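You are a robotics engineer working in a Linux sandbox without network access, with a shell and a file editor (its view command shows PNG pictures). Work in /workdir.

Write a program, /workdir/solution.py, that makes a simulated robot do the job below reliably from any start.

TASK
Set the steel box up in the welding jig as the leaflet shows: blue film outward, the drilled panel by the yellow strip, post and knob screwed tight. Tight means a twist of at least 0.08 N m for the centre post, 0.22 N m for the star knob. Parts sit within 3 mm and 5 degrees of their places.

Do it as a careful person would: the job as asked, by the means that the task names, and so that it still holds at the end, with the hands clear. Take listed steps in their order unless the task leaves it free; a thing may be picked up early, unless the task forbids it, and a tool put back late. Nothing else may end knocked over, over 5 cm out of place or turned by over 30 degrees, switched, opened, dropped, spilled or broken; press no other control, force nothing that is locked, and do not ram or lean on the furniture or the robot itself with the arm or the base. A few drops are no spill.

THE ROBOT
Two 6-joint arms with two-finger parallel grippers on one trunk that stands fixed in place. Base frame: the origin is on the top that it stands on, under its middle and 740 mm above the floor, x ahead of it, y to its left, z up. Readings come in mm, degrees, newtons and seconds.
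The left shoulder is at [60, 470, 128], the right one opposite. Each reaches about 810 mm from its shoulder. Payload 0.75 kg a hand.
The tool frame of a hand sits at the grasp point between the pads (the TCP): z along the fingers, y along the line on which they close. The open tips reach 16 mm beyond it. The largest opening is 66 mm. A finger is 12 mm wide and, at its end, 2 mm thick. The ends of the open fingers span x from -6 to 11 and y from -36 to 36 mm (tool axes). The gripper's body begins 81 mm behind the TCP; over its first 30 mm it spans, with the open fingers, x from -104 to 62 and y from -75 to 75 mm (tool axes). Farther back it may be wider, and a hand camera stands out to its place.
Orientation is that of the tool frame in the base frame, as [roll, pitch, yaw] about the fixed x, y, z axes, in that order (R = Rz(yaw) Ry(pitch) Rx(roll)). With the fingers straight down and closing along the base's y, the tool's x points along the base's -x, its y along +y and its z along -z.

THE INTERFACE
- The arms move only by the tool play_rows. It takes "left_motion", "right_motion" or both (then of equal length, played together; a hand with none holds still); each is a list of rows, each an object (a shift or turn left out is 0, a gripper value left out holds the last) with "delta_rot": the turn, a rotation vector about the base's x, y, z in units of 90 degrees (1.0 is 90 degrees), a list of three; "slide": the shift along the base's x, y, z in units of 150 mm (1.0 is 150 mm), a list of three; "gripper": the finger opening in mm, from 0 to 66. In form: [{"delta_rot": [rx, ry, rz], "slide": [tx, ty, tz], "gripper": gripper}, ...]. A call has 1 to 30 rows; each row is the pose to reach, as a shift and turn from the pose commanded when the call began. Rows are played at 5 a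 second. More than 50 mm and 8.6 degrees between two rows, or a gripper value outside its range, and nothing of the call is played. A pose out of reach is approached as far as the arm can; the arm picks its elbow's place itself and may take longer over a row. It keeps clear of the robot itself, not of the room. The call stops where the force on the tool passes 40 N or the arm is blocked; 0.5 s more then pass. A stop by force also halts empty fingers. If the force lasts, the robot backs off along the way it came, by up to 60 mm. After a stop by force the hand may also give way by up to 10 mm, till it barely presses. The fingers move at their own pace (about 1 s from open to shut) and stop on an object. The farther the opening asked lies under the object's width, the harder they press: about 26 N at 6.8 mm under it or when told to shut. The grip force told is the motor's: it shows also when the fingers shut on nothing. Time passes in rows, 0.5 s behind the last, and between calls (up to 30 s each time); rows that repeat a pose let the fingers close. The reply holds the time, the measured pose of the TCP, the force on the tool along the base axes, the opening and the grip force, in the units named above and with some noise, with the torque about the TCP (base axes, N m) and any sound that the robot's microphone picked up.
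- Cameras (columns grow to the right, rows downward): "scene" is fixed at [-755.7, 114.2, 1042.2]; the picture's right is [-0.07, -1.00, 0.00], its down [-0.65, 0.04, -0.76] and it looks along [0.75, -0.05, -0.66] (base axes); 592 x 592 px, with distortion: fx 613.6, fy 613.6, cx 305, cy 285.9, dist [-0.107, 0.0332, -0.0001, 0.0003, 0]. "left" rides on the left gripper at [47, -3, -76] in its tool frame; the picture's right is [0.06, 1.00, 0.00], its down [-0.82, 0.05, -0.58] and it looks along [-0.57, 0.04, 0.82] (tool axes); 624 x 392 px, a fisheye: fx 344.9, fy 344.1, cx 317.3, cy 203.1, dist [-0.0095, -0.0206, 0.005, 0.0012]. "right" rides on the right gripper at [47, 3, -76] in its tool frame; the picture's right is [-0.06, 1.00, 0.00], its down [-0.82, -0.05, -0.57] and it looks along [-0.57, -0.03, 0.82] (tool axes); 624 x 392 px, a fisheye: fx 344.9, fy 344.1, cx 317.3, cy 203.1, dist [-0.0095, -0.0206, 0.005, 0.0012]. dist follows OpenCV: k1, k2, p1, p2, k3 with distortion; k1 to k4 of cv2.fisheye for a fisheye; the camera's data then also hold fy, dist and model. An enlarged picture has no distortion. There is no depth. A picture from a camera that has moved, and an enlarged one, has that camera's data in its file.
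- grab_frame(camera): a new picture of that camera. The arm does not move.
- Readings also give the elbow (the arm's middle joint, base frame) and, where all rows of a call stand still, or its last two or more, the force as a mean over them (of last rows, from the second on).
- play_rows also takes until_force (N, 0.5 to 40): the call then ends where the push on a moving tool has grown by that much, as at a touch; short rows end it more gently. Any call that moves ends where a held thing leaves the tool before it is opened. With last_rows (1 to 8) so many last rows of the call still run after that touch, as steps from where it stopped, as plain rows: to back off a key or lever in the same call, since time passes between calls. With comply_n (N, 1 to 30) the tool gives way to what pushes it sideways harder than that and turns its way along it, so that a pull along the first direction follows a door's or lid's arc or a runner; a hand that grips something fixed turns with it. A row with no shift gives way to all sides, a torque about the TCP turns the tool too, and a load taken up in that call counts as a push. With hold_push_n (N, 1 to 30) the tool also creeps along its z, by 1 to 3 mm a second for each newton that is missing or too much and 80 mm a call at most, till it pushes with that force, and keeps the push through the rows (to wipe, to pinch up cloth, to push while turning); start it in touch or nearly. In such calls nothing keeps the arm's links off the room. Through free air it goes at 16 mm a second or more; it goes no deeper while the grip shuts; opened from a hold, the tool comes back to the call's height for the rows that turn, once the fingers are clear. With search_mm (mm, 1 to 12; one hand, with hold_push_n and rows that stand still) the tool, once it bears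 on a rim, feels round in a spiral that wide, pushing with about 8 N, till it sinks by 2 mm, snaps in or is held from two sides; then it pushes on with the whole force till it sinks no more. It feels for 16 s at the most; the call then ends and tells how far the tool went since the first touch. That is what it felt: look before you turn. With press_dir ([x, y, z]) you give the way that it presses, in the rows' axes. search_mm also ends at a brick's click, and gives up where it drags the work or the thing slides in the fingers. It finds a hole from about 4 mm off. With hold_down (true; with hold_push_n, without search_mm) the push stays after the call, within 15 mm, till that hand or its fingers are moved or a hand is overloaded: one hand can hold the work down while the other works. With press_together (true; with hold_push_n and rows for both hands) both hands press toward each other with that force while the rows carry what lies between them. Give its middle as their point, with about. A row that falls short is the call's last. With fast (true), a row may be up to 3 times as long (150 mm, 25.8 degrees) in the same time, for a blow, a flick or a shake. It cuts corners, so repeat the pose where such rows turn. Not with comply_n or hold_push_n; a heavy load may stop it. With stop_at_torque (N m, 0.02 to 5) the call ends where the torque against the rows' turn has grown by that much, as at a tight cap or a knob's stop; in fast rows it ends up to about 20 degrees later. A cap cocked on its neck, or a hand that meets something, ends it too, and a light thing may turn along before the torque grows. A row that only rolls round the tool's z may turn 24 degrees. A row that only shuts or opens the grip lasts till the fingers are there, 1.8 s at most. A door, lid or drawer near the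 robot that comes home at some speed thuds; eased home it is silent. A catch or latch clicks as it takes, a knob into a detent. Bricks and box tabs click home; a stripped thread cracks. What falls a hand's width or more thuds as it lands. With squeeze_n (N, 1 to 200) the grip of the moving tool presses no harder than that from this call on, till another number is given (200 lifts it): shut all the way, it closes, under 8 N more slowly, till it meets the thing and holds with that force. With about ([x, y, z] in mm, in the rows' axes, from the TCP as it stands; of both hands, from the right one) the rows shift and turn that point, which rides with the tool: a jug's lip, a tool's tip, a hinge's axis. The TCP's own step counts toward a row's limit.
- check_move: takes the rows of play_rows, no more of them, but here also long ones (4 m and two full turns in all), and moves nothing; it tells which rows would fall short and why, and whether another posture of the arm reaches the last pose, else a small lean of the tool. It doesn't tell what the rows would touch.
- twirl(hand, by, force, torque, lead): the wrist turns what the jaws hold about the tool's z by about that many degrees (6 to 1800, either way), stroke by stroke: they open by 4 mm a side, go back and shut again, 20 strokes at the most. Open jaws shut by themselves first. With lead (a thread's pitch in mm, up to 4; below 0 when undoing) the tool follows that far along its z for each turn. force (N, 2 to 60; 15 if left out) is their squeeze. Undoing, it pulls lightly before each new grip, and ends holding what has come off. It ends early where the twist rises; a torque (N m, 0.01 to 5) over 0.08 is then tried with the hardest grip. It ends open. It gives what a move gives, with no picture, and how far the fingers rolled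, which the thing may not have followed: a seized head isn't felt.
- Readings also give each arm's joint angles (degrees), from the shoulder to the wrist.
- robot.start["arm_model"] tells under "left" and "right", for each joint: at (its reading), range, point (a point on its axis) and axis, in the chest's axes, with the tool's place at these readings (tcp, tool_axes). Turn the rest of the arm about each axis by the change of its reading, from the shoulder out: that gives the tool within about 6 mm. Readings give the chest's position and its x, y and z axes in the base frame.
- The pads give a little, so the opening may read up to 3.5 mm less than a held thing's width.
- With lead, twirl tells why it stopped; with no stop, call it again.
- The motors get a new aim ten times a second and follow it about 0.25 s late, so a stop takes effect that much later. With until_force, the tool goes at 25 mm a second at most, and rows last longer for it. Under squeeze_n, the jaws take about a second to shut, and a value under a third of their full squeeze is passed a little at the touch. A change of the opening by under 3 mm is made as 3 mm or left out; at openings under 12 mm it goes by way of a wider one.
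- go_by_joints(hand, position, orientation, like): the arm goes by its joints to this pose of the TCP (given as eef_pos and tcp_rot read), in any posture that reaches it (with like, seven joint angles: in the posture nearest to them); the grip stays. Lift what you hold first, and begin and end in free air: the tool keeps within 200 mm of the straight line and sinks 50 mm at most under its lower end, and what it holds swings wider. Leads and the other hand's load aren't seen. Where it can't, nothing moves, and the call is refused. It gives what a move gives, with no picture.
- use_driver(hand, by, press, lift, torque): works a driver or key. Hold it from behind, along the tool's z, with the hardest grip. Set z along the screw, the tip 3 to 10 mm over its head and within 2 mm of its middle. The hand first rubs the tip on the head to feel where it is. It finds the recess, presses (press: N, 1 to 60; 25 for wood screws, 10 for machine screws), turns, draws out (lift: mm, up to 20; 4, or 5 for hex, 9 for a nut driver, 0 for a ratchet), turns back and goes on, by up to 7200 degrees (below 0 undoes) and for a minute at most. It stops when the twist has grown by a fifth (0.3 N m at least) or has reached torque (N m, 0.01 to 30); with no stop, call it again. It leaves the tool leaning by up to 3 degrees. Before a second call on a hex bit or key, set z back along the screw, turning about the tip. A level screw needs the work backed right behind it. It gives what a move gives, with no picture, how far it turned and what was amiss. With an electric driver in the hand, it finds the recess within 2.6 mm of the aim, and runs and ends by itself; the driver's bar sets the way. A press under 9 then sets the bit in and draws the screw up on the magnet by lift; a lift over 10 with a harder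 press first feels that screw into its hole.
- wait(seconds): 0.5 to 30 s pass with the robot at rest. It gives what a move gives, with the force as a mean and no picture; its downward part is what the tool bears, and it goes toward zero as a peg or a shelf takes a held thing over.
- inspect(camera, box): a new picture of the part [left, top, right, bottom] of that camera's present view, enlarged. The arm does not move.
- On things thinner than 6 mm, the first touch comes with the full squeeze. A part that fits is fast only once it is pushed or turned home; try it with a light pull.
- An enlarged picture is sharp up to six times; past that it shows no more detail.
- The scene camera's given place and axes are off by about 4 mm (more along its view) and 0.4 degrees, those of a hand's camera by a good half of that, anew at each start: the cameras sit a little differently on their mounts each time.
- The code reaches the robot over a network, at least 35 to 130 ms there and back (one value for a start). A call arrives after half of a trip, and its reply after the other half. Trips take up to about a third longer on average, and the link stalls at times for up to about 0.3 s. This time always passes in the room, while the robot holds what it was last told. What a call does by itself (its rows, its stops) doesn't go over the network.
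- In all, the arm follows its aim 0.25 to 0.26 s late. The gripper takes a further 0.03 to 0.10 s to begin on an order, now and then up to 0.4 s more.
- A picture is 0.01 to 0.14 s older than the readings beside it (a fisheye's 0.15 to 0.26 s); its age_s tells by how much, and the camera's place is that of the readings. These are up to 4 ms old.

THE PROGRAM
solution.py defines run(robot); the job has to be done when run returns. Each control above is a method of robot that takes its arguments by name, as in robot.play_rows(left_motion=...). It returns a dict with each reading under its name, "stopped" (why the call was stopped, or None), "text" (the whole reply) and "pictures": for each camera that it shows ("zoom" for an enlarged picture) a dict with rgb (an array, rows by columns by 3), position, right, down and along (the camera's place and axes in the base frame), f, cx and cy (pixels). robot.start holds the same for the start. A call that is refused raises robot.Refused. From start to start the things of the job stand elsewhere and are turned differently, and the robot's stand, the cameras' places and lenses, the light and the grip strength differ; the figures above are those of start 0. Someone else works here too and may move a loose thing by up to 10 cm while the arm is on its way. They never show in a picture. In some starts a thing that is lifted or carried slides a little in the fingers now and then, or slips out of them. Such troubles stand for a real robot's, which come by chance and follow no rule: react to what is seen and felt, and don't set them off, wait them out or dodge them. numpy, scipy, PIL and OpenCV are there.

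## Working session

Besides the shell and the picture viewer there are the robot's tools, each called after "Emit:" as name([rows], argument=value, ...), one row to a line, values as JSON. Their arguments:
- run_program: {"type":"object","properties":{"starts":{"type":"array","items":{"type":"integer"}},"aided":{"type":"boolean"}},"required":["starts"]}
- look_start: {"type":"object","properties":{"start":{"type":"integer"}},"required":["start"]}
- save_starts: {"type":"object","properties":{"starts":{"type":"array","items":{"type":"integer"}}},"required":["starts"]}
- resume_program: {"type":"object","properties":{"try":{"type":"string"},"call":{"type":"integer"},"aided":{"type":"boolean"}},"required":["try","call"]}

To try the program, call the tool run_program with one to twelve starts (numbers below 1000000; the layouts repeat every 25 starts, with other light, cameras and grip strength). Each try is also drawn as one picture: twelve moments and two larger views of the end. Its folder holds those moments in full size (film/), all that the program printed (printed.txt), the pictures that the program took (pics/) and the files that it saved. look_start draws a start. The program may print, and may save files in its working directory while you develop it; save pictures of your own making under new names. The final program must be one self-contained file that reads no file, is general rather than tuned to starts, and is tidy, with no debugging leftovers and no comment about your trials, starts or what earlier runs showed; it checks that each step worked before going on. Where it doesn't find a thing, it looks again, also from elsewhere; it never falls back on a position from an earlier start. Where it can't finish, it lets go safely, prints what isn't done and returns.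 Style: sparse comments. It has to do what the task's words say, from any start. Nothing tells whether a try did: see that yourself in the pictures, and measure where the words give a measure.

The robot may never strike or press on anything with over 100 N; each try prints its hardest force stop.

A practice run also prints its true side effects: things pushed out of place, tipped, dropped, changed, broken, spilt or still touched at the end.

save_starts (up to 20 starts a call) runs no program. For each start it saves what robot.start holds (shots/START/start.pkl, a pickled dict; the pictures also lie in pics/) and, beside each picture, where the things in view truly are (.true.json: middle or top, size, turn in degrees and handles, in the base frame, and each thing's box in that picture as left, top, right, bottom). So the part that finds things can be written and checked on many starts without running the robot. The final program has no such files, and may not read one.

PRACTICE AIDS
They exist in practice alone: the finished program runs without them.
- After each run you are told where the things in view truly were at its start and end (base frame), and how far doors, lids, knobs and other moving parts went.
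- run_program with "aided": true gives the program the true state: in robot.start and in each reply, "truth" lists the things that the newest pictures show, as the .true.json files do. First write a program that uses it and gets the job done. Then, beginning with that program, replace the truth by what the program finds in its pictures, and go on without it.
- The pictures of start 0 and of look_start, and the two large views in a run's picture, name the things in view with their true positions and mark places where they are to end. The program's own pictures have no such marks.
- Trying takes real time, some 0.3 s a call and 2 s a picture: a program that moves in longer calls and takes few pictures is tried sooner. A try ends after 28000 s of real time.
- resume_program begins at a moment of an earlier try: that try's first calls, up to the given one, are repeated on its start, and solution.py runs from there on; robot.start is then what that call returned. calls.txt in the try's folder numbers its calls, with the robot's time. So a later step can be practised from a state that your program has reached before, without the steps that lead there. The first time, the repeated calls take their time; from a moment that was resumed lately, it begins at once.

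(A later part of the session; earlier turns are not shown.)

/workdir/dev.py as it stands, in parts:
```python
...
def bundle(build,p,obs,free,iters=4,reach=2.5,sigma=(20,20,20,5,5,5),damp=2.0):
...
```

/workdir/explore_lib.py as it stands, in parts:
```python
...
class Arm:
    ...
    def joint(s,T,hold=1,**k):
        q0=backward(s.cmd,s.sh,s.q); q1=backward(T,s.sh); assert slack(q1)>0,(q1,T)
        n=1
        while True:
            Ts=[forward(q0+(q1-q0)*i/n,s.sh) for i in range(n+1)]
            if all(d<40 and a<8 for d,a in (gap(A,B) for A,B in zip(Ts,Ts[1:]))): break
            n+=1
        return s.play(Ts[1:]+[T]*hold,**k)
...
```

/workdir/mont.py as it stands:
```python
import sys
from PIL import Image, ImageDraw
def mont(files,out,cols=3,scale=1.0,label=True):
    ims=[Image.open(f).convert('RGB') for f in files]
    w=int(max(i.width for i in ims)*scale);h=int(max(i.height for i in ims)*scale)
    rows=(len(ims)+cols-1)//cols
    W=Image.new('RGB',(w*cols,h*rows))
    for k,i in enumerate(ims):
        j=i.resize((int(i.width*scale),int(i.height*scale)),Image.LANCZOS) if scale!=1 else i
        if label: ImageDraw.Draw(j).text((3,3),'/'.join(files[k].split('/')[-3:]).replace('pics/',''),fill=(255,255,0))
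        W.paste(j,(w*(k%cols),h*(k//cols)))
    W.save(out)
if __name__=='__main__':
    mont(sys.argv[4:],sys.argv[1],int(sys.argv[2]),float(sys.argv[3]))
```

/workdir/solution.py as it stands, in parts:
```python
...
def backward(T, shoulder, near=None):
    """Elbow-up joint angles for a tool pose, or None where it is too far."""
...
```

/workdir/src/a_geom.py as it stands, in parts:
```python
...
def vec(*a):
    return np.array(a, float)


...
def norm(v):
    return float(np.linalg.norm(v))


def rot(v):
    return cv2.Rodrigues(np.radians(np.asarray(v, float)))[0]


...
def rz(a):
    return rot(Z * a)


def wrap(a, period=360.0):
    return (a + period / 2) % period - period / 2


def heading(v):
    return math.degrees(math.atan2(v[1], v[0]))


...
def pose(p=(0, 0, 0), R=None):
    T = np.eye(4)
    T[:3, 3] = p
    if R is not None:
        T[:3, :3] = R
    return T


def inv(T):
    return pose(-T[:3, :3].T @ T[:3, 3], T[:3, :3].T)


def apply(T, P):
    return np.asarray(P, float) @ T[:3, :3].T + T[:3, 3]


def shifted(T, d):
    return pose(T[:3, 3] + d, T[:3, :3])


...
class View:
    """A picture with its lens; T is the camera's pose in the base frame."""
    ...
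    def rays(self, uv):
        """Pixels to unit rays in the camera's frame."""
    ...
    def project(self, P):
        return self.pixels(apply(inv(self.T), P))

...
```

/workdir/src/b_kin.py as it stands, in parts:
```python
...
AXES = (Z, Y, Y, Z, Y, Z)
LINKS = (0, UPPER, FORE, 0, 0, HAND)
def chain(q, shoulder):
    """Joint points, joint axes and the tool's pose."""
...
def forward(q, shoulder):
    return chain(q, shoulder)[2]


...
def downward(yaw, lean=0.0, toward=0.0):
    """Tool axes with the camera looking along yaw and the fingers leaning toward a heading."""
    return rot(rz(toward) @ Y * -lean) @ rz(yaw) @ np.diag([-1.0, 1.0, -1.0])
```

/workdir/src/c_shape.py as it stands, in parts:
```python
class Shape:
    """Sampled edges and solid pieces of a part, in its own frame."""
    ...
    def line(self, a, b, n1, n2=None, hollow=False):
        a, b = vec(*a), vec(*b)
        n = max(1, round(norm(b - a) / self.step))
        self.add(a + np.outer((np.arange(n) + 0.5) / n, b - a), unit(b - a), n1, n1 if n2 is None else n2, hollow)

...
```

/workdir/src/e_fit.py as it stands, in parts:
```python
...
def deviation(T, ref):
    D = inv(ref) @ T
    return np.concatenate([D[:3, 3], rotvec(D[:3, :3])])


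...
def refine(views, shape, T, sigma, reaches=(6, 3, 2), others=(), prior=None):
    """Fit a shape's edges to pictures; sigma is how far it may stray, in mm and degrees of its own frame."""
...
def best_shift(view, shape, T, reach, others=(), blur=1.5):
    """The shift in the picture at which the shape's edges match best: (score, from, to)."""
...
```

```bash
cd /workdir; cat > calfit.py <<'E'
from dev import *
sh=vec(60,470,128)
MASS=[(1,(0,0,200),0.8),(2,(0,0,110),0.35),(3,(0,0,-40),0.4),(4,(0,0,30),0.1),(5,(-15,0,90),0.6)]
def torques(q):
    pts,ax,T=chain(q,sh); R=np.eye(3); Rs=[]
    for a,x in zip(q,AXES): R=R@rot(x*a); Rs.append(R)
    t=np.zeros((6,3))
    for k,c,m in MASS:
        p=pts[k]+Rs[k]@vec(*c)
        for j in range(k+1): t[j]+=np.cross(p-pts[j],-Z*9.81*m)/1000
    return (t*ax).sum(1),t,Rs
def true_pose(q,P,tq):
    R=np.eye(3);p=sh.copy()
    qq=q+P['off']+P['gain']*(q-vec(-38,5,105,0,70,0))/57.3+P['sag']*tq[0]+P['lash']*np.tanh(tq[0]/0.03)+P['sin']*np.sin(np.radians(q))+P['cos']*np.cos(np.radians(q))
    for j in range(6):
        o=[a for a in (X,Y,Z) if a is not AXES[j]]
        R=R@rot(o[0]*P['tw'][2*j]+o[1]*P['tw'][2*j+1]+P['bend'][j]*(tq[2][j].T@tq[1][j]*(1-AXES[j])))@rot(AXES[j]*qq[j]); p=p+R[:,2]*(LINKS[j]+P['len'][j])
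    return pose(p,R)
SZ=dict(off=6,gain=6,sag=6,lash=6,sin=6,cos=6,tw=12,len=6,bend=6,cam=6,jig=3,zed=1)
def run(obs,sig,show=True,test=None):
    keys=[k for k in SZ if k in sig]; S=np.concatenate([np.broadcast_to(sig[k],SZ[k]) for k in keys]).astype(float)
    T0=obs[0][1]; J0=vec(T0[0,3],T0[1,3],heading(T0[:3,0]))
    def unpack(x):
        P={k:np.zeros(n) for k,n in SZ.items()};i=0
        for k in keys: P[k]=x[i:i+SZ[k]]*S[i:i+SZ[k]];i+=SZ[k]
        return P
    def prep(obs): return [(e['q'],torques(e['q']),inv(forward(e['q'],sh))@C,inv(C)@T,np.linalg.cholesky(np.linalg.inv(np.linalg.inv(info)*2+np.diag([.1,.1,.1,.04,.04,.04])**2)).T) for e,T,s,n,info,C in obs]
    D=prep(obs)
    def errs(x,D):
        P=unpack(x); j=J0+P['jig']; J=pose((j[0],j[1],P['zed'][0]),rz(j[2])); cam=pose(P['cam'][:3],rot(P['cam'][3:]))
        return [deviation(true_pose(q,P,tq)@cam@M@CJ,J) for q,tq,M,CJ,W in D]
    f=lambda x:np.concatenate([d[4]@e for d,e in zip(D,errs(x,D))]+[x])
    r=least_squares(f,np.zeros(len(S)),method='lm'); E=np.array(errs(r.x,D))
    print('cost',round(r.cost,1),'rms',np.sqrt((E**2).mean(0)))
    if test: print('  test',np.array(errs(r.x,prep(test))))
    if show:
        for k in keys: print('  ',k,unpack(r.x)[k])
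    return unpack(r.x),E
if __name__=='__main__':
  N=pickle.load(open('jigobs2.pkl','rb'))
  base=dict(off=2,cam=(2,2,2,.3,.3,.3),jig=20)
  for s in N:
    print('=====',s)
    obs=[o for o in N[s][:28] if o[2]>0.8]
    for name,extra in (('off',{}),('sag',dict(sag=1)),('sag+tw',dict(sag=1,tw=1)),('sag+gain',dict(sag=1,gain=1)),('sag+lash',dict(sag=1,lash=.5)),('sag+sincos',dict(sag=1,sin=1,cos=1))):
        print(name,end=' '); run(obs,{**base,**extra},name in('sag','sag+tw'))
E
time python3 calfit.py
```

```text
===== 1
off cost 193.5 rms [0.39 0.44 0.24 0.08 0.09 0.04]
sag cost 102.0 rms [0.26 0.25 0.22 0.1  0.1  0.04]
   off [ 0.08 -0.3   0.36 -0.32  1.25  0.14]
   sag [ 0.    0.04  0.12  0.86  0.69 -0.3 ]
   cam [ 1.57 -0.85  2.44  0.34 -0.18  0.  ]
   jig [-12.83   5.69  -0.  ]
sag+tw cost 80.7 rms [0.26 0.23 0.22 0.1  0.09 0.03]
   off [ 0.08 -0.19  0.34 -0.3   0.88  0.18]
   sag [ 0.    0.03  0.11  0.86  0.72 -0.13]
   tw [ 0.03 -0.1   0.04  0.02 -0.01  0.03 -0.14  0.17  0.11 -0.07  0.01  0.22]
   cam [ 1.56 -0.85  2.6   0.35 -0.18  0.  ]
   jig [-12.62   5.72   0.05]
sag+gain cost 83.0 rms [0.24 0.19 0.23 0.08 0.09 0.04]
sag+lash cost 101.6 rms [0.26 0.24 0.22 0.1  0.1  0.04]
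sag+sincos cost 77.3 rms [0.29 0.2  0.27 0.07 0.08 0.04]
===== 2
off cost 283.0 rms [0.51 0.52 1.08 0.23 0.46 0.14]
sag cost 230.3 rms [0.33 0.43 1.   0.24 0.47 0.13]
   off [-0.53 -0.31  0.43  1.74 -2.28 -1.65]
   sag [0.   0.08 0.05 1.06 0.77 0.14]
   cam [-0.55  0.51  5.18 -0.06 -0.14 -0.04]
   jig [13.9  -0.03  0.72]
sag+tw cost 110.0 rms [0.3  0.36 1.17 0.21 0.43 0.14]
   off [-0.5   0.21  0.3   1.27 -1.86 -1.61]
   sag [0.   0.05 0.03 1.06 0.77 0.34]
   tw [ 0.1  -0.45 -0.03 -0.12  0.09  0.01  0.06  0.08 -0.03  0.32  0.12 -0.46]
   cam [-0.53  0.57  5.33 -0.01 -0.16 -0.04]
   jig [14.14 -0.96  0.6 ]
sag+gain cost 180.8 rms [0.29 0.43 1.   0.22 0.46 0.19]
sag+lash cost 226.4 rms [0.33 0.42 1.   0.24 0.48 0.13]
sag+sincos cost 140.3 rms [0.3  0.46 0.98 0.22 0.45 0.21]
===== 5
off cost 339.1 rms [0.49 0.49 0.38 0.08 0.21 0.06]
sag cost 258.1 rms [0.4  0.38 0.32 0.09 0.2  0.06]
   off [-1.29  0.39 -0.31  4.48 -0.24 -3.56]
   sag [ 0.    0.03  0.11  0.87  0.62 -0.33]
   cam [ 1.09  0.48  2.95  0.02 -0.12 -0.08]
   jig [14.34 16.44  1.37]
sag+tw cost 88.1 rms [0.19 0.14 0.2  0.09 0.08 0.04]
   off [-1.11  0.08 -0.06  3.33 -0.25 -3.55]
   sag [ 0.    0.05  0.11  0.75  0.52 -0.06]
   tw [ 0.26 -0.12  0.17 -0.28 -0.26 -0.26 -0.13 -0.02  0.03  0.83 -0.26 -0.06]
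   cam [ 1.08  0.5   2.61  0.04 -0.07 -0.08]
   jig [11.72 14.85  1.21]
sag+gain cost 217.1 rms [0.36 0.31 0.37 0.14 0.18 0.06]
sag+lash cost 249.8 rms [0.41 0.37 0.33 0.09 0.2  0.06]
sag+sincos cost 179.3 rms [0.35 0.24 0.34 0.11 0.17 0.07]
===== 7
off cost 223.7 rms [0.57 0.33 0.39 0.11 0.17 0.07]
sag cost 178.3 rms [0.37 0.24 0.3  0.13 0.16 0.07]
   off [ 0.86 -0.65  0.69 -3.64  0.92 -4.44]
   sag [ 0.    0.08 -0.04  1.01  0.82  0.76]
   cam [ 3.21 -0.85  0.55 -0.06 -0.08 -0.1 ]
   jig [-19.45  -4.02   6.11]
sag+tw cost 87.1 rms [0.37 0.31 0.37 0.1  0.09 0.05]
   off [ 0.8  -0.34  0.32 -2.73  0.77 -4.38]
   sag [0.   0.05 0.01 0.66 0.5  0.21]
   tw [-0.28  0.31  0.12  0.2  -0.12  0.04 -0.   -0.13 -0.03 -0.68 -0.04  0.19]
   cam [ 3.29 -0.88  0.18 -0.1  -0.08 -0.1 ]
   jig [-17.73  -4.11   6.18]
sag+gain cost 137.6 rms [0.27 0.16 0.24 0.11 0.15 0.06]
sag+lash cost 176.8 rms [0.37 0.24 0.3  0.13 0.16 0.07]
sag+sincos cost 107.4 rms [0.38 0.31 0.42 0.09 0.15 0.07]
real	0m23.460s
user	0m23.575s
sys	0m0.036s
```

```bash
cd /workdir; python3 - <<'E'
s=open('calfit.py').read()
s=s.replace("    return pose(p,R)\nSZ=dict(","    pts,ax,T=chain(q,sh)\n    p=p+(np.cross(ax,T[:3,3]-pts)*np.radians(P['pos'])[:,None]).sum(0)\n    return pose(p,R)\nSZ=dict(pos=6,")
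s=s[:s.index("if __name__")]
open('calfit.py','w').write(s)
E
cat > t2.py <<'E'
from calfit import *
N=pickle.load(open('jigobs2.pkl','rb'))
base=dict(off=(.01,1,1,3,3,3),cam=(2,2,2,.3,.3,.3),jig=50,sag=(.01,.1,.1,1,1,.5))
for s in N:
    print('=====',s)
    obs=[o for o in N[s][:28] if o[2]>0.85]
    for name,extra in (('base',{}),('pos',dict(pos=(1,1,1,3,3,.01))),('zed',dict(zed=5)),('tw',dict(tw=.5)),('gain',dict(gain=1,zed=5,pos=(1,1,1,3,3,.01)))):
        print(name,end=' '); P,E=run(obs,{**base,**extra},name in('pos',))
    print(E[-5:])
E
time python3 t2.py
```

```text
===== 1
base cost 102.5 rms [0.26 0.25 0.22 0.1  0.1  0.04]
pos cost 95.5 rms [0.25 0.22 0.25 0.1  0.09 0.04]
   pos [ 0.03 -0.38  0.22 -0.19  0.15  0.  ]
   off [-0.    0.08  0.17 -0.29  1.11  0.15]
   sag [ 0.    0.04  0.11  0.85  0.72 -0.1 ]
   cam [ 1.55 -0.86  2.54  0.34 -0.17  0.  ]
   jig [-13.22   5.1   -0.1 ]
zed cost 82.9 rms [0.24 0.24 0.2  0.07 0.08 0.04]
tw cost 81.2 rms [0.26 0.23 0.23 0.1  0.09 0.03]
gain cost 63.8 rms [0.18 0.14 0.19 0.06 0.07 0.05]
[[ 0.11 -0.02  0.08  0.03 -0.07 -0.01]
 [ 0.08  0.05 -0.39  0.05 -0.11  0.04]
 [ 0.52  0.34  0.7  -0.1   0.04  0.16]
 [ 0.05  0.05  0.15  0.02  0.04  0.01]
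 [-0.21  0.03 -0.02 -0.01  0.05  0.01]]
===== 2
base cost 229.8 rms [0.34 0.44 1.   0.24 0.47 0.13]
pos cost 196.0 rms [0.3  0.34 0.88 0.25 0.45 0.13]
   pos [ 0.05 -0.33  0.31 -0.39  0.56  0.  ]
   off [ 0.    0.28 -0.24  1.8  -2.35 -1.69]
   sag [0.   0.08 0.09 1.08 0.59 0.08]
   cam [-0.53  0.53  4.82 -0.04 -0.13 -0.02]
   jig [15.    2.24  1.24]
zed cost 182.1 rms [0.3  0.38 1.03 0.23 0.46 0.13]
tw cost 109.9 rms [0.31 0.36 1.17 0.21 0.43 0.14]
gain cost 131.2 rms [0.28 0.32 0.86 0.23 0.43 0.18]
[[-0.48 -0.12  0.37  0.07 -0.04  0.03]
 [-0.54 -1.65  4.48 -1.17 -2.2  -0.88]
 [-0.79 -0.18  0.    0.02 -0.04  0.23]
 [-0.    0.04  0.12 -0.02 -0.06 -0.01]
 [ 0.27  0.13  0.14 -0.04 -0.07 -0.01]]
===== 5
base cost 255.9 rms [0.4  0.38 0.32 0.09 0.2  0.06]
pos cost 148.7 rms [0.31 0.22 0.29 0.08 0.11 0.07]
   pos [ 0.21  0.47  0.05 -0.94 -0.26  0.  ]
   off [ 0.    0.11 -0.53  4.6   0.12 -3.73]
   sag [0.   0.02 0.17 0.63 0.22 0.18]
   cam [ 1.15  0.49  2.14  0.04 -0.06 -0.04]
   jig [18.13 21.48  2.77]
zed cost 223.7 rms [0.35 0.36 0.34 0.07 0.18 0.06]
tw cost 87.1 rms [0.19 0.15 0.2  0.09 0.08 0.04]
gain cost 111.3 rms [0.2  0.15 0.2  0.08 0.09 0.08]
[[-0.04 -0.27  0.07  0.   -0.01  0.03]
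 [-0.2   0.09  0.08  0.01  0.1   0.22]
 [ 0.32  0.37  0.6   0.16  0.09 -0.11]
 [ 0.05  0.04 -0.09 -0.01 -0.04  0.  ]
 [ 0.04 -0.16  0.15 -0.03 -0.06 -0.06]]
===== 7
base cost 176.4 rms [0.37 0.24 0.3  0.13 0.16 0.07]
pos cost 135.1 rms [0.44 0.35 0.34 0.12 0.12 0.08]
   pos [-0.08 -0.31  0.55  0.53 -0.55  0.  ]
   off [-0.   -0.37  0.24 -3.71  1.17 -4.44]
   sag [ 0.    0.07 -0.05  0.96  0.81  0.34]
   cam [ 3.25 -0.85  0.64 -0.08 -0.11 -0.04]
   jig [-21.79  -7.51   5.19]
zed cost 140.9 rms [0.32 0.19 0.3  0.12 0.15 0.07]
tw cost 85.3 rms [0.36 0.31 0.37 0.1  0.09 0.05]
gain cost 90.8 rms [0.2  0.14 0.18 0.1  0.09 0.06]
[[ 0.06 -0.   -0.03 -0.04  0.12  0.01]
 [ 0.26  0.1   0.25  0.03  0.08 -0.14]
 [ 0.59  0.49  0.41 -0.36  0.18 -0.09]
 [-0.05  0.03  0.16 -0.04  0.11  0.  ]
 [-0.09  0.03  0.12 -0.04  0.13  0.05]]
real	0m34.620s
user	0m34.563s
sys	0m0.056s
```

```bash
cd /workdir
cat > t2.py <<'E'
from dev import *
sh=vec(60,470,128)
for s in (1,7):
    L=pickle.load(open(f'runs/005_start{s}/log.pkl','rb'))
    M=[e for e in L if e['kind']=='move']
    fix=pose((0,0,0),rot(Y*1.0))
    k=[i for i,e in enumerate(M) if abs(e['cmd'][2,3]-100)<1e-6][0]
    prev=None; rec=[[[],[]] for _ in range(6)]
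    for i,e in enumerate(M[:k+67]):
        r=e['r']; T=pose(r['left_eef_pos'],Rotation.from_euler('xyz',r['left_tcp_rot'],degrees=True).as_matrix())
        q=backward(T,sh); qc=backward(e['cmd']@inv(fix),sh)
        if prev is not None:
            for j in range(6):
                if abs(q[j]-prev[j])>0.5: rec[j][int(q[j]>prev[j])].append(qc[j]-q[j])
            if s==1 and k+22<=i<k+46: print(qc-backward(M[k]['cmd']@inv(fix),sh),q-prev,qc-q)
        prev=q
    for j in range(6): print(j,[(np.round(np.median(x),2),np.round(np.std(x),2),len(x)) for x in rec[j]])
E
python3 t2.py
```

```text
[0. 0. 0. 0. 0. 0.] [ 0.01  0.01 -0.02  0.    0.    0.21] [ 0.29 -0.39 -0.05 -0.08 -1.06  0.43]
[ 0.15 -0.11  0.12 -0.   -0.01  0.15] [ 0.15  0.01 -0.03 -0.01 -0.08  0.25] [ 0.3  -0.5   0.1  -0.07 -1.    0.33]
[ 0.3  -0.22  0.25 -0.01 -0.03  0.3 ] [ 0.23 -0.02  0.    0.    0.02  0.23] [ 0.22 -0.59  0.22 -0.08 -1.03  0.25]
[ 0.45 -0.33  0.37 -0.01 -0.04  0.45] [ 0.08  0.01 -0.01  0.    0.    0.08] [ 0.29 -0.71  0.36 -0.08 -1.05  0.32]
[ 0.6  -0.44  0.49 -0.01 -0.05  0.6 ] [ 0.09 -0.    0.    0.   -0.    0.09] [ 0.34 -0.82  0.48 -0.09 -1.06  0.38]
[ 0.75 -0.55  0.62 -0.01 -0.06  0.76] [ 0.18 -0.04  0.11  0.   -0.07  0.18] [ 0.31 -0.89  0.49 -0.09 -1.    0.35]
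[ 0.9  -0.66  0.74 -0.02 -0.08  0.91] [ 0.   -0.02  0.04  0.   -0.02  0.  ] [ 0.46 -0.98  0.57 -0.09 -0.99  0.5 ]
[ 1.06 -0.77  0.86 -0.02 -0.09  1.06] [ 0.19 -0.16  0.05 -0.01  0.01  0.19] [ 0.42 -0.93  0.64 -0.08 -1.01  0.46]
[ 1.21 -0.88  0.98 -0.02 -0.1   1.22] [ 0.17 -0.23  0.3   0.02  0.03  0.16] [ 0.41 -0.81  0.46 -0.1  -1.05  0.45]
[ 1.06 -0.77  0.86 -0.02 -0.09  1.06] [ 0.06 -0.01  0.03  0.   -0.02  0.06] [ 0.2  -0.69  0.31 -0.1  -1.02  0.24]
[ 0.9  -0.66  0.74 -0.02 -0.08  0.91] [ 0.   -0.01 -0.01  0.    0.02 -0.  ] [ 0.04 -0.58  0.2  -0.1  -1.03  0.09]
[ 0.75 -0.55  0.62 -0.01 -0.06  0.76] [0. 0. 0. 0. 0. 0.] [-0.11 -0.47  0.08 -0.09 -1.01 -0.07]
[ 0.6  -0.44  0.49 -0.01 -0.05  0.6 ] [-0.01  0.   -0.02 -0.    0.02 -0.11] [-0.25 -0.36 -0.02 -0.09 -1.02 -0.1 ]
[ 0.45 -0.33  0.37 -0.01 -0.04  0.45] [-0.19 -0.04  0.   -0.    0.04 -0.29] [-0.21 -0.21 -0.15 -0.09 -1.05  0.03]
[ 0.3  -0.22  0.25 -0.01 -0.03  0.3 ] [-0.07  0.02 -0.04 -0.    0.02 -0.07] [-0.29 -0.12 -0.22 -0.08 -1.06 -0.05]
[ 0.15 -0.11  0.12 -0.   -0.01  0.15] [-0.25  0.04 -0.06 -0.    0.03 -0.25] [-0.19 -0.05 -0.28 -0.08 -1.07  0.05]
[0. 0. 0. 0. 0. 0.] [-0.03  0.01 -0.07 -0.01 -0.03 -0.03] [-0.3   0.06 -0.33 -0.06 -1.02 -0.08]
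[-0.15  0.11 -0.12  0.    0.01 -0.15] [-0.31  0.11 -0.05  0.01  0.05 -0.31] [-0.15  0.06 -0.4  -0.07 -1.06  0.09]
[-0.3   0.22 -0.25  0.01  0.03 -0.3 ] [-0.01  0.   -0.09 -0.01 -0.01  0.  ] [-0.29  0.17 -0.44 -0.05 -1.03 -0.06]
[-0.44  0.33 -0.38  0.01  0.04 -0.45] [-0.16  0.24 -0.17  0.01  0.02 -0.16] [-0.28  0.04 -0.4  -0.06 -1.04 -0.05]
[-0.59  0.45 -0.5   0.01  0.06 -0.59] [-0.14  0.15 -0.2  -0.01 -0.06 -0.13] [-0.28 -0.   -0.33 -0.05 -0.97 -0.06]
[-0.3   0.22 -0.25  0.01  0.03 -0.3 ] [-0.    0.02 -0.04 -0.    0.02 -0.  ] [ 0.01 -0.24 -0.04 -0.05 -1.02  0.24]
[0. 0. 0. 0. 0. 0.] [ 0.01  0.01 -0.03  0.    0.02  0.11] [ 0.3  -0.47  0.24 -0.06 -1.07  0.42]
[ 0.   -0.09 -0.11  0.    0.2  -0.  ] [ 0.   -0.04  0.04  0.01  0.09 -0.  ] [ 0.29 -0.52  0.08 -0.07 -0.96  0.43]
0 [(np.float64(-0.27), np.float64(0.17), 9), (np.float64(0.19), np.float64(0.24), 12)]
1 [(np.float64(-0.76), np.float64(0.28), 11), (np.float64(0.1), np.float64(0.35), 13)]
2 [(np.float64(-0.2), np.float64(0.15), 15), (np.float64(0.46), np.float64(0.37), 13)]
3 [(np.float64(-0.39), np.float64(0.35), 4), (np.float64(0.08), np.float64(0.11), 5)]
4 [(np.float64(-1.07), np.float64(0.28), 14), (np.float64(-0.79), np.float64(0.29), 14)]
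5 [(np.float64(-0.33), np.float64(0.25), 10), (np.float64(0.26), np.float64(0.41), 14)]
0 [(np.float64(-0.21), np.float64(0.22), 11), (np.float64(0.17), np.float64(0.41), 14)]
1 [(np.float64(-0.74), np.float64(0.31), 11), (np.float64(0.21), np.float64(0.33), 15)]
2 [(np.float64(-0.38), np.float64(0.31), 14), (np.float64(0.19), np.float64(0.35), 13)]
3 [(np.float64(0.23), np.float64(0.8), 4), (np.float64(0.56), np.float64(0.62), 5)]
4 [(np.float64(-0.93), np.float64(0.5), 14), (np.float64(-0.8), np.float64(0.44), 14)]
5 [(np.float64(-0.21), np.float64(0.4), 11), (np.float64(0.16), np.float64(0.67), 14)]
```

```bash
cd /workdir; cat > e1.py <<'E'
def run(robot):
    v=View(robot.start['pictures']['scene'])
    def zoom(p,r):
        c=v.project(vec(*p)); k=max(r*v.f[0]/norm(vec(*p)-v.T[:3,3]),25)
        c=np.clip(c,k,591-k)
        robot.inspect(camera='scene',box=[int(c[0]-k),int(c[1]-k),int(c[0]+k),int(c[1]+k)])
    T={t['name']:t for t in robot.start['truth']}
    for n,r in (('star knob',50),('thrust washer',50),('panel rack',130),('centre post',70),('top cover',100)):
        zoom(T[n]['centre'] if n in T else (0,0,50),r)
    zoom((0,0,80),120)
    a=Arm(robot)
    az=heading(vec(380,400,0)-v.T[:3,3])
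    for yaw in (az+90,az):
        yaw=wrap(yaw+10,180)-10
        a.joint(pose((380,400,230),downward(yaw))); zoom((380,400,330),170)
E
cat src/a_geom.py src/b_kin.py explore_lib.py e1.py > solution.py
```

```text
(no output)
```

Emit:
run_program(starts=[0,9], aided=true)

```text
start 0: the program ran to its end; ended at 6 s after 10 calls; force stops 0; side effects: none; picture: runs/006_start0/film.png
truly, at the start (base frame, mm): slotted block middle [422.0, 146.0, 14.0], turned -1.0 degrees; drilled side panel middle [454.0, 492.0, 45.0], turned -62.0 degrees; slotted block middle [344.0, 56.0, 14.0], turned -148.0 degrees; short side panel middle [413.0, 470.0, 45.0], turned -62.0 degrees; slotted block middle [92.0, 115.0, 14.0], turned 55.0 degrees; long side panel middle [495.0, 513.0, 45.0], turned -62.0 degrees; slotted block middle [214.0, 63.0, 14.0], turned -154.0 degrees; short side panel middle [373.0, 449.0, 45.0], turned -62.0 degrees; purge ring middle [659.0, 492.0, 7.0], turned 42.0 degrees; top cover middle [153.0, -81.0, 15.0], turned -31.0 degrees; thrust washer middle [778.0, 344.0, 5.0], turned 162.0 degrees; centre post middle [584.0, 421.0, 70.0], turned -106.0 degrees; star knob middle [528.0, 199.0, 12.0], turned 160.0 degrees; panel rack middle [434.0, 481.0, 14.0], turned -152.0 degrees; peg board middle [563.0, 349.0, 12.0], turned -106.0 degrees; leaflet middle [601.0, 101.0, 133.0], turned -137.0 degrees
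truly, at the end (base frame, mm): slotted block middle [422.0, 146.0, 14.0], turned -1.0 degrees; drilled side panel middle [454.0, 492.0, 45.0], turned -62.0 degrees; slotted block middle [344.0, 56.0, 14.0], turned -148.0 degrees; short side panel middle [413.0, 470.0, 45.0], turned -62.0 degrees; slotted block middle [92.0, 115.0, 14.0], turned 55.0 degrees; long side panel middle [495.0, 513.0, 45.0], turned -62.0 degrees; slotted block middle [214.0, 63.0, 14.0], turned -154.0 degrees; short side panel middle [373.0, 449.0, 45.0], turned -62.0 degrees; purge ring middle [659.0, 492.0, 7.0], turned 42.0 degrees; top cover middle [153.0, -81.0, 15.0], turned -31.0 degrees; thrust washer middle [778.0, 344.0, 5.0], turned 162.0 degrees; centre post middle [584.0, 421.0, 70.0], turned -106.0 degrees; star knob middle [528.0, 199.0, 12.0], turned 160.0 degrees; panel rack middle [434.0, 481.0, 14.0], turned -152.0 degrees; peg board middle [563.0, 349.0, 12.0], turned -106.0 degrees; leaflet middle [601.0, 101.0, 133.0], turned -137.0 degrees

start 9: the program ran to its end; ended at 6 s after 10 calls; force stops 0; side effects: none; picture: runs/006_start9/film.png
truly, at the start (base frame, mm): slotted block middle [109.0, -6.0, 14.0], turned -64.0 degrees; drilled side panel middle [485.0, 537.0, 45.0], turned -54.0 degrees; slotted block middle [131.0, 147.0, 14.0], turned -120.0 degrees; short side panel middle [448.0, 510.0, 45.0], turned -54.0 degrees; slotted block middle [127.0, 302.0, 14.0], turned -102.0 degrees; long side panel middle [522.0, 564.0, 45.0], turned -54.0 degrees; slotted block middle [344.0, 15.0, 14.0], turned -156.0 degrees; short side panel middle [411.0, 483.0, 45.0], turned -54.0 degrees; purge ring middle [502.0, 204.0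, 7.0], turned 30.0 degrees; top cover middle [169.0, -145.0, 15.0], turned -110.0 degrees; thrust washer middle [738.0, 320.0, 5.0], turned -77.0 degrees; centre post middle [717.0, 458.0, 70.0], turned -138.0 degrees; star knob middle [532.0, 289.0, 12.0], turned -135.0 degrees; panel rack middle [467.0, 524.0, 14.0], turned -144.0 degrees; leaflet middle [572.0, 41.0, 133.0], turned -135.0 degrees; peg board middle [661.0, 408.0, 12.0], turned -138.0 degrees
truly, at the end (base frame, mm): slotted block middle [109.0, -6.0, 14.0], turned -64.0 degrees; drilled side panel middle [485.0, 537.0, 45.0], turned -54.0 degrees; slotted block middle [131.0, 147.0, 14.0], turned -120.0 degrees; short side panel middle [448.0, 510.0, 45.0], turned -54.0 degrees; slotted block middle [127.0, 302.0, 14.0], turned -102.0 degrees; long side panel middle [522.0, 564.0, 45.0], turned -54.0 degrees; slotted block middle [344.0, 15.0, 14.0], turned -156.0 degrees; short side panel middle [411.0, 483.0, 45.0], turned -54.0 degrees; purge ring middle [502.0, 204.0, 7.0], turned 30.0 degrees; top cover middle [169.0, -145.0, 15.0], turned -110.0 degrees; thrust washer middle [738.0, 320.0, 5.0], turned -77.0 degrees; centre post middle [717.0, 458.0, 70.0], turned -138.0 degrees; star knob middle [532.0, 289.0, 12.0], turned -135.0 degrees; panel rack middle [467.0, 524.0, 14.0], turned -144.0 degrees; peg board middle [661.0, 408.0, 12.0], turned -138.0 degrees; leaflet middle [572.0, 41.0, 133.0], turned -135.0 degrees
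```

```bash
cd /workdir; ls runs/006_start9/pics/*zoom.png; python3 mont.py pics/a.png 3 1 runs/006_start9/pics/*zoom.png runs/006_start0/pics/001_zoom.png
```

```text
runs/006_start9/pics/001_zoom.png
runs/006_start9/pics/002_zoom.png
runs/006_start9/pics/003_zoom.png
runs/006_start9/pics/004_zoom.png
runs/006_start9/pics/005_zoom.png
runs/006_start9/pics/006_zoom.png
runs/006_start9/pics/008_zoom.png
runs/006_start9/pics/011_zoom.png
```

View /workdir/pics/a.png

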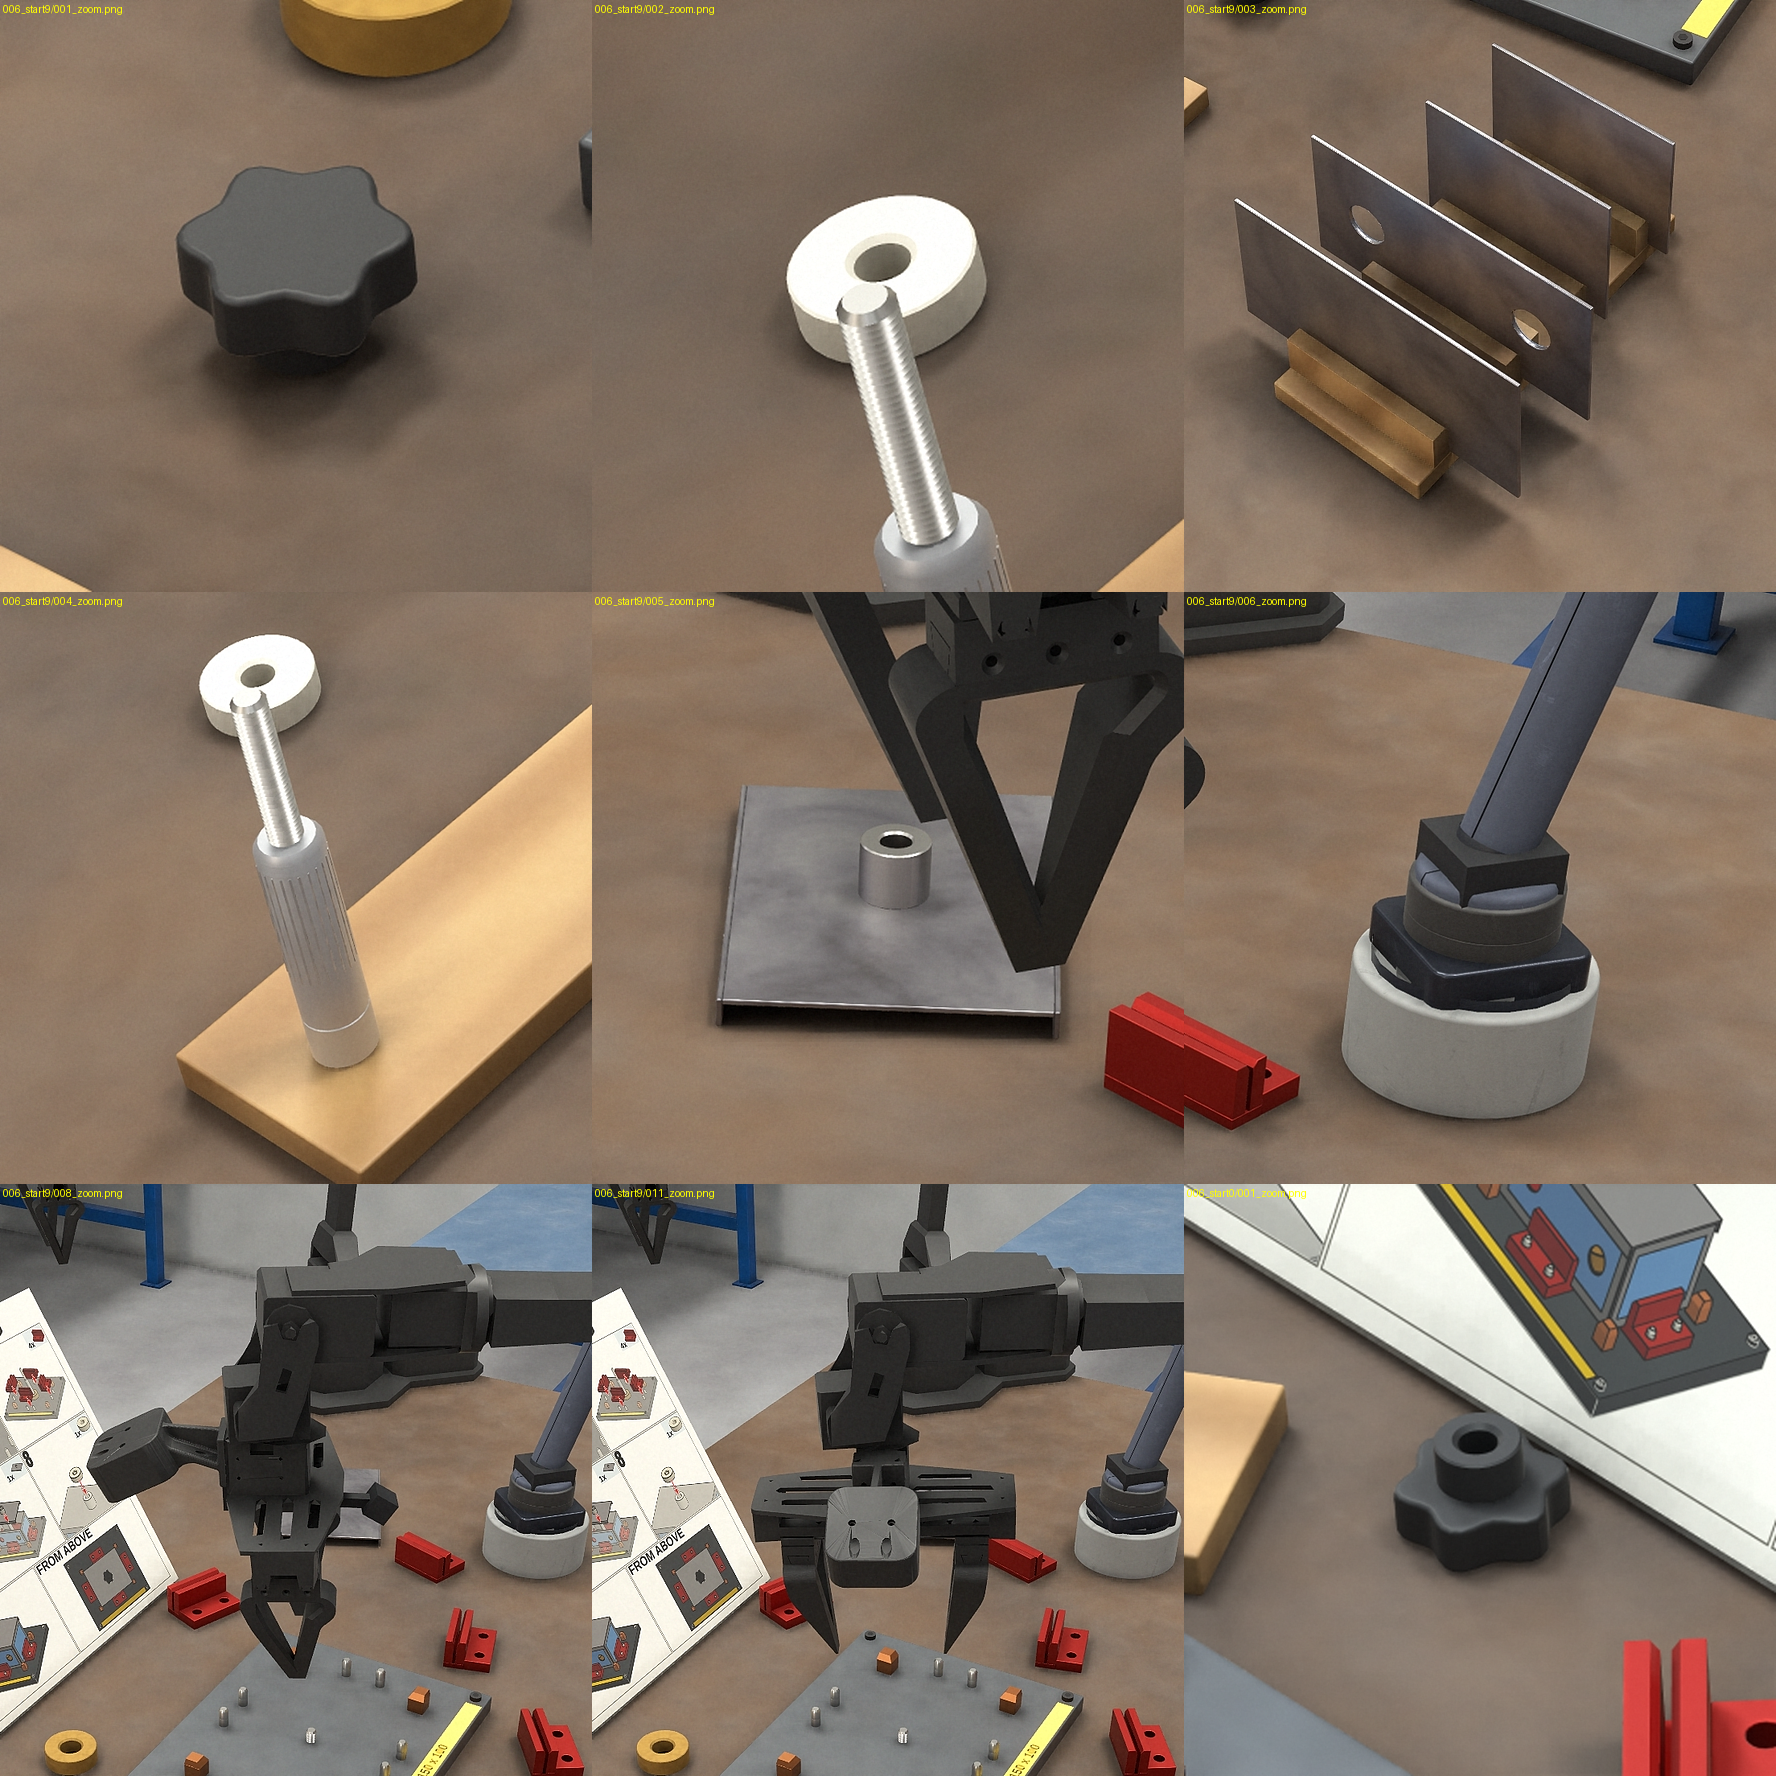

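```bash
cd /workdir; cat > t2.py <<'E'
from dev import *
P0=dict(xa=5,xb=-4.8,z=15.8,y0=0.0,ux=4.6,uy=19,bx=-8,by=3.2,oy=1.0)
def fingers(p,g):
    s=Shape(1.0)
    for k in (1,-1):
        f=lambda x,y,z:(x,k*(g/2+p['y0']+y),z)
        s.line(f(p['xa']-.5,0,p['z']),f(p['xb']+.5,0,p['z']),-Z)
        a=vec(p['xa'],p['oy'],p['z']); b=a+vec(p['ux'],p['uy'],-36); s.line(f(*(a+(b-a)*.05)),f(*(a+(b-a)*.6)),-Z)
        a=vec(p['xb'],0,p['z']); b=a+vec(p['bx'],p['by'],-36); s.line(f(*(a+(b-a)*.05)),f(*(a+(b-a)*.6)),-Z)
    return s
def start(v,sh,T):
    c=max(((best_shift(v,sh,shifted(T,T[:3,2]*dz),14*v.f[0]/345,blur=round(v.f[0]/345)),dz) for dz in (-3,-1.5,0,1.5,3)),key=lambda t:t[0][0])
    b=c[0]; T=shifted(T,T[:3,2]*c[1]); d=norm(apply(T,Z*16)-v.T[:3,3]); T=shifted(T,v.T[:3,:3]@(v.rays(b[2])-v.rays(b[1]))*d)
    return refine([v],sh,T,(5,5,5,.01,.01,.01),(4,3,2))
D=[]
for s in range(20):
    st=pickle.load(open(f'shots/{s}/start.pkl','rb')); v=View(st['pictures']['left'])
    T=pose(st['left_eef_pos'],Rotation.from_euler('xyz',st['left_tcp_rot'],degrees=True).as_matrix())
    f=start(v,fingers(P0,66),T); D.append(deviation(f.T,T)[:3]); print(s,D[-1],round(f.share,2),(inv(f.T)@v.T)[:3,3])
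print(np.mean(D,0),np.std(D,0))
obs={}
for s in (1,2,5,7):
    L=pickle.load(open(f'runs/005_start{s}/log.pkl','rb'))
    for e in L:
        if e['kind']=='shot' and e['tag'][:1]=='g' and e['tag'] not in('g0','gz0'):
            v=View(e['pic']); g=e['r']['left_opening']; f=start(v,fingers(P0,g),e['T']); print(s,e['tag'],g,deviation(f.T,e['T'])[:3],round(f.share,2))
            if e['tag'][:2]=='gz': obs.setdefault(round(g),[]).append([v,f.T])
for g in (66,35):
  bundle(lambda p:fingers(p,g),P0,obs[g],['xb','ux','uy','bx','by','oy'],3,sigma=(5,5,5,.01,.01,.01))
E
python3 t2.py | awk 'NR<22 || /^1 / || /^7 / || /{/'
```

```text
0 [ 1.46 -5.86  3.38] 0.56 [ 44.96   2.12 -78.92]
1 [-0.19  0.99  5.73] 0.55 [ 46.42  -3.55 -81.54]
2 [ 2.26 -0.55  2.81] 0.6 [ 44.17  -2.22 -78.63]
3 [ 3.36 -0.49  4.05] 0.58 [ 44.53  -2.37 -79.73]
4 [ 2.89 -1.32  5.87] 0.63 [ 44.51  -2.45 -81.7 ]
5 [ 1.33 -1.31  4.08] 0.59 [ 45.49  -2.34 -80.08]
6 [ 3.17 -3.02  5.86] 0.5 [ 43.99  -0.49 -81.78]
7 [0.56 1.5  2.58] 0.44 [ 46.39  -3.7  -78.25]
8 [ 2.66 -0.11  4.89] 0.54 [ 45.14  -2.87 -80.75]
9 [1.17 4.64 6.15] 0.62 [ 46.62  -6.66 -81.93]
10 [1.71 0.42 6.08] 0.58 [ 44.98  -2.79 -81.96]
11 [3.29 0.81 2.79] 0.42 [ 43.84  -2.83 -78.49]
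12 [ 3.51  0.34 -0.43] 0.42 [ 43.54  -3.75 -75.59]
13 [ 3.23 -2.32  6.  ] 0.6 [ 44.13  -1.13 -82.07]
14 [ 2.05 -0.4   2.89] 0.54 [ 44.38  -2.35 -78.5 ]
15 [3.93 1.63 0.75] 0.52 [ 43.    -3.64 -76.57]
16 [ 3.85 -0.89 -0.33] 0.41 [ 42.75  -2.28 -75.55]
17 [ 3.14 -2.4   1.43] 0.48 [ 44.56   0.16 -77.31]
18 [1.97 0.77 4.86] 0.63 [ 45.87  -4.44 -80.97]
19 [0.25 0.5  4.62] 0.58 [ 46.79  -2.22 -80.72]
[ 2.28 -0.35  3.7 ] [1.19 2.08 2.06]
1 g66 66.0 [0.49 1.71 5.42] 0.6
1 gz66 66.0 [-0.5   2.04  0.32] 0.39
1 g50 49.9 [0.51 1.71 5.05] 0.65
1 gz50 49.9 [0.36 2.02 4.88] 0.35
1 g35 35.0 [0.29 1.51 5.89] 0.73
1 gz35 35.0 [1.08 1.36 3.2 ] 0.35
1 g20 19.9 [0.22 1.54 5.45] 0.85
1 gz20 19.9 [-0.61  1.83  7.27] 0.52
1 g10 10.1 [-1.07  1.94  8.33] 0.84
1 gz10 10.1 [0.15 2.3  5.14] 0.51
7 g66 65.9 [1.19 1.7  2.12] 0.5
7 gz66 65.9 [-0.92  1.93  2.23] 0.43
7 g50 50.0 [0.63 2.2  3.95] 0.54
7 gz50 50.0 [0.94 1.99 2.53] 0.36
7 g35 35.0 [-0.92  1.7   7.8 ] 0.77
7 gz35 35.0 [0.79 1.78 2.7 ] 0.37
7 g20 19.9 [-0.67  1.63  6.77] 0.84
7 gz20 19.9 [0.04 2.1  4.85] 0.5
7 g10 10.1 [-1.19  1.67  7.87] 0.97
7 gz10 10.1 [-4.85  2.13 16.44] 0.66
0 0.427 {'xb': -4.45, 'ux': 3.11, 'uy': 18.45, 'bx': -9.01, 'by': 2.39, 'oy': 0.81}
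1 0.665 {'xb': -4.36, 'ux': 1.54, 'uy': 17.79, 'bx': -10.04, 'by': 2.21, 'oy': 0.72}
2 0.851 {'xb': -4.61, 'ux': 0.38, 'uy': 17.22, 'bx': -10.78, 'by': 2.51, 'oy': 0.66}
0 0.363 {'xb': -3.76, 'ux': 5.7, 'uy': 19.57, 'bx': -8.32, 'by': 2.2, 'oy': 1.02}
1 0.748 {'xb': -3.47, 'ux': 5.88, 'uy': 19.53, 'bx': -8.38, 'by': 2.05, 'oy': 1.27}
2 0.788 {'xb': -3.54, 'ux': 5.84, 'uy': 19.65, 'bx': -8.49, 'by': 2.09, 'oy': 2.35}
```

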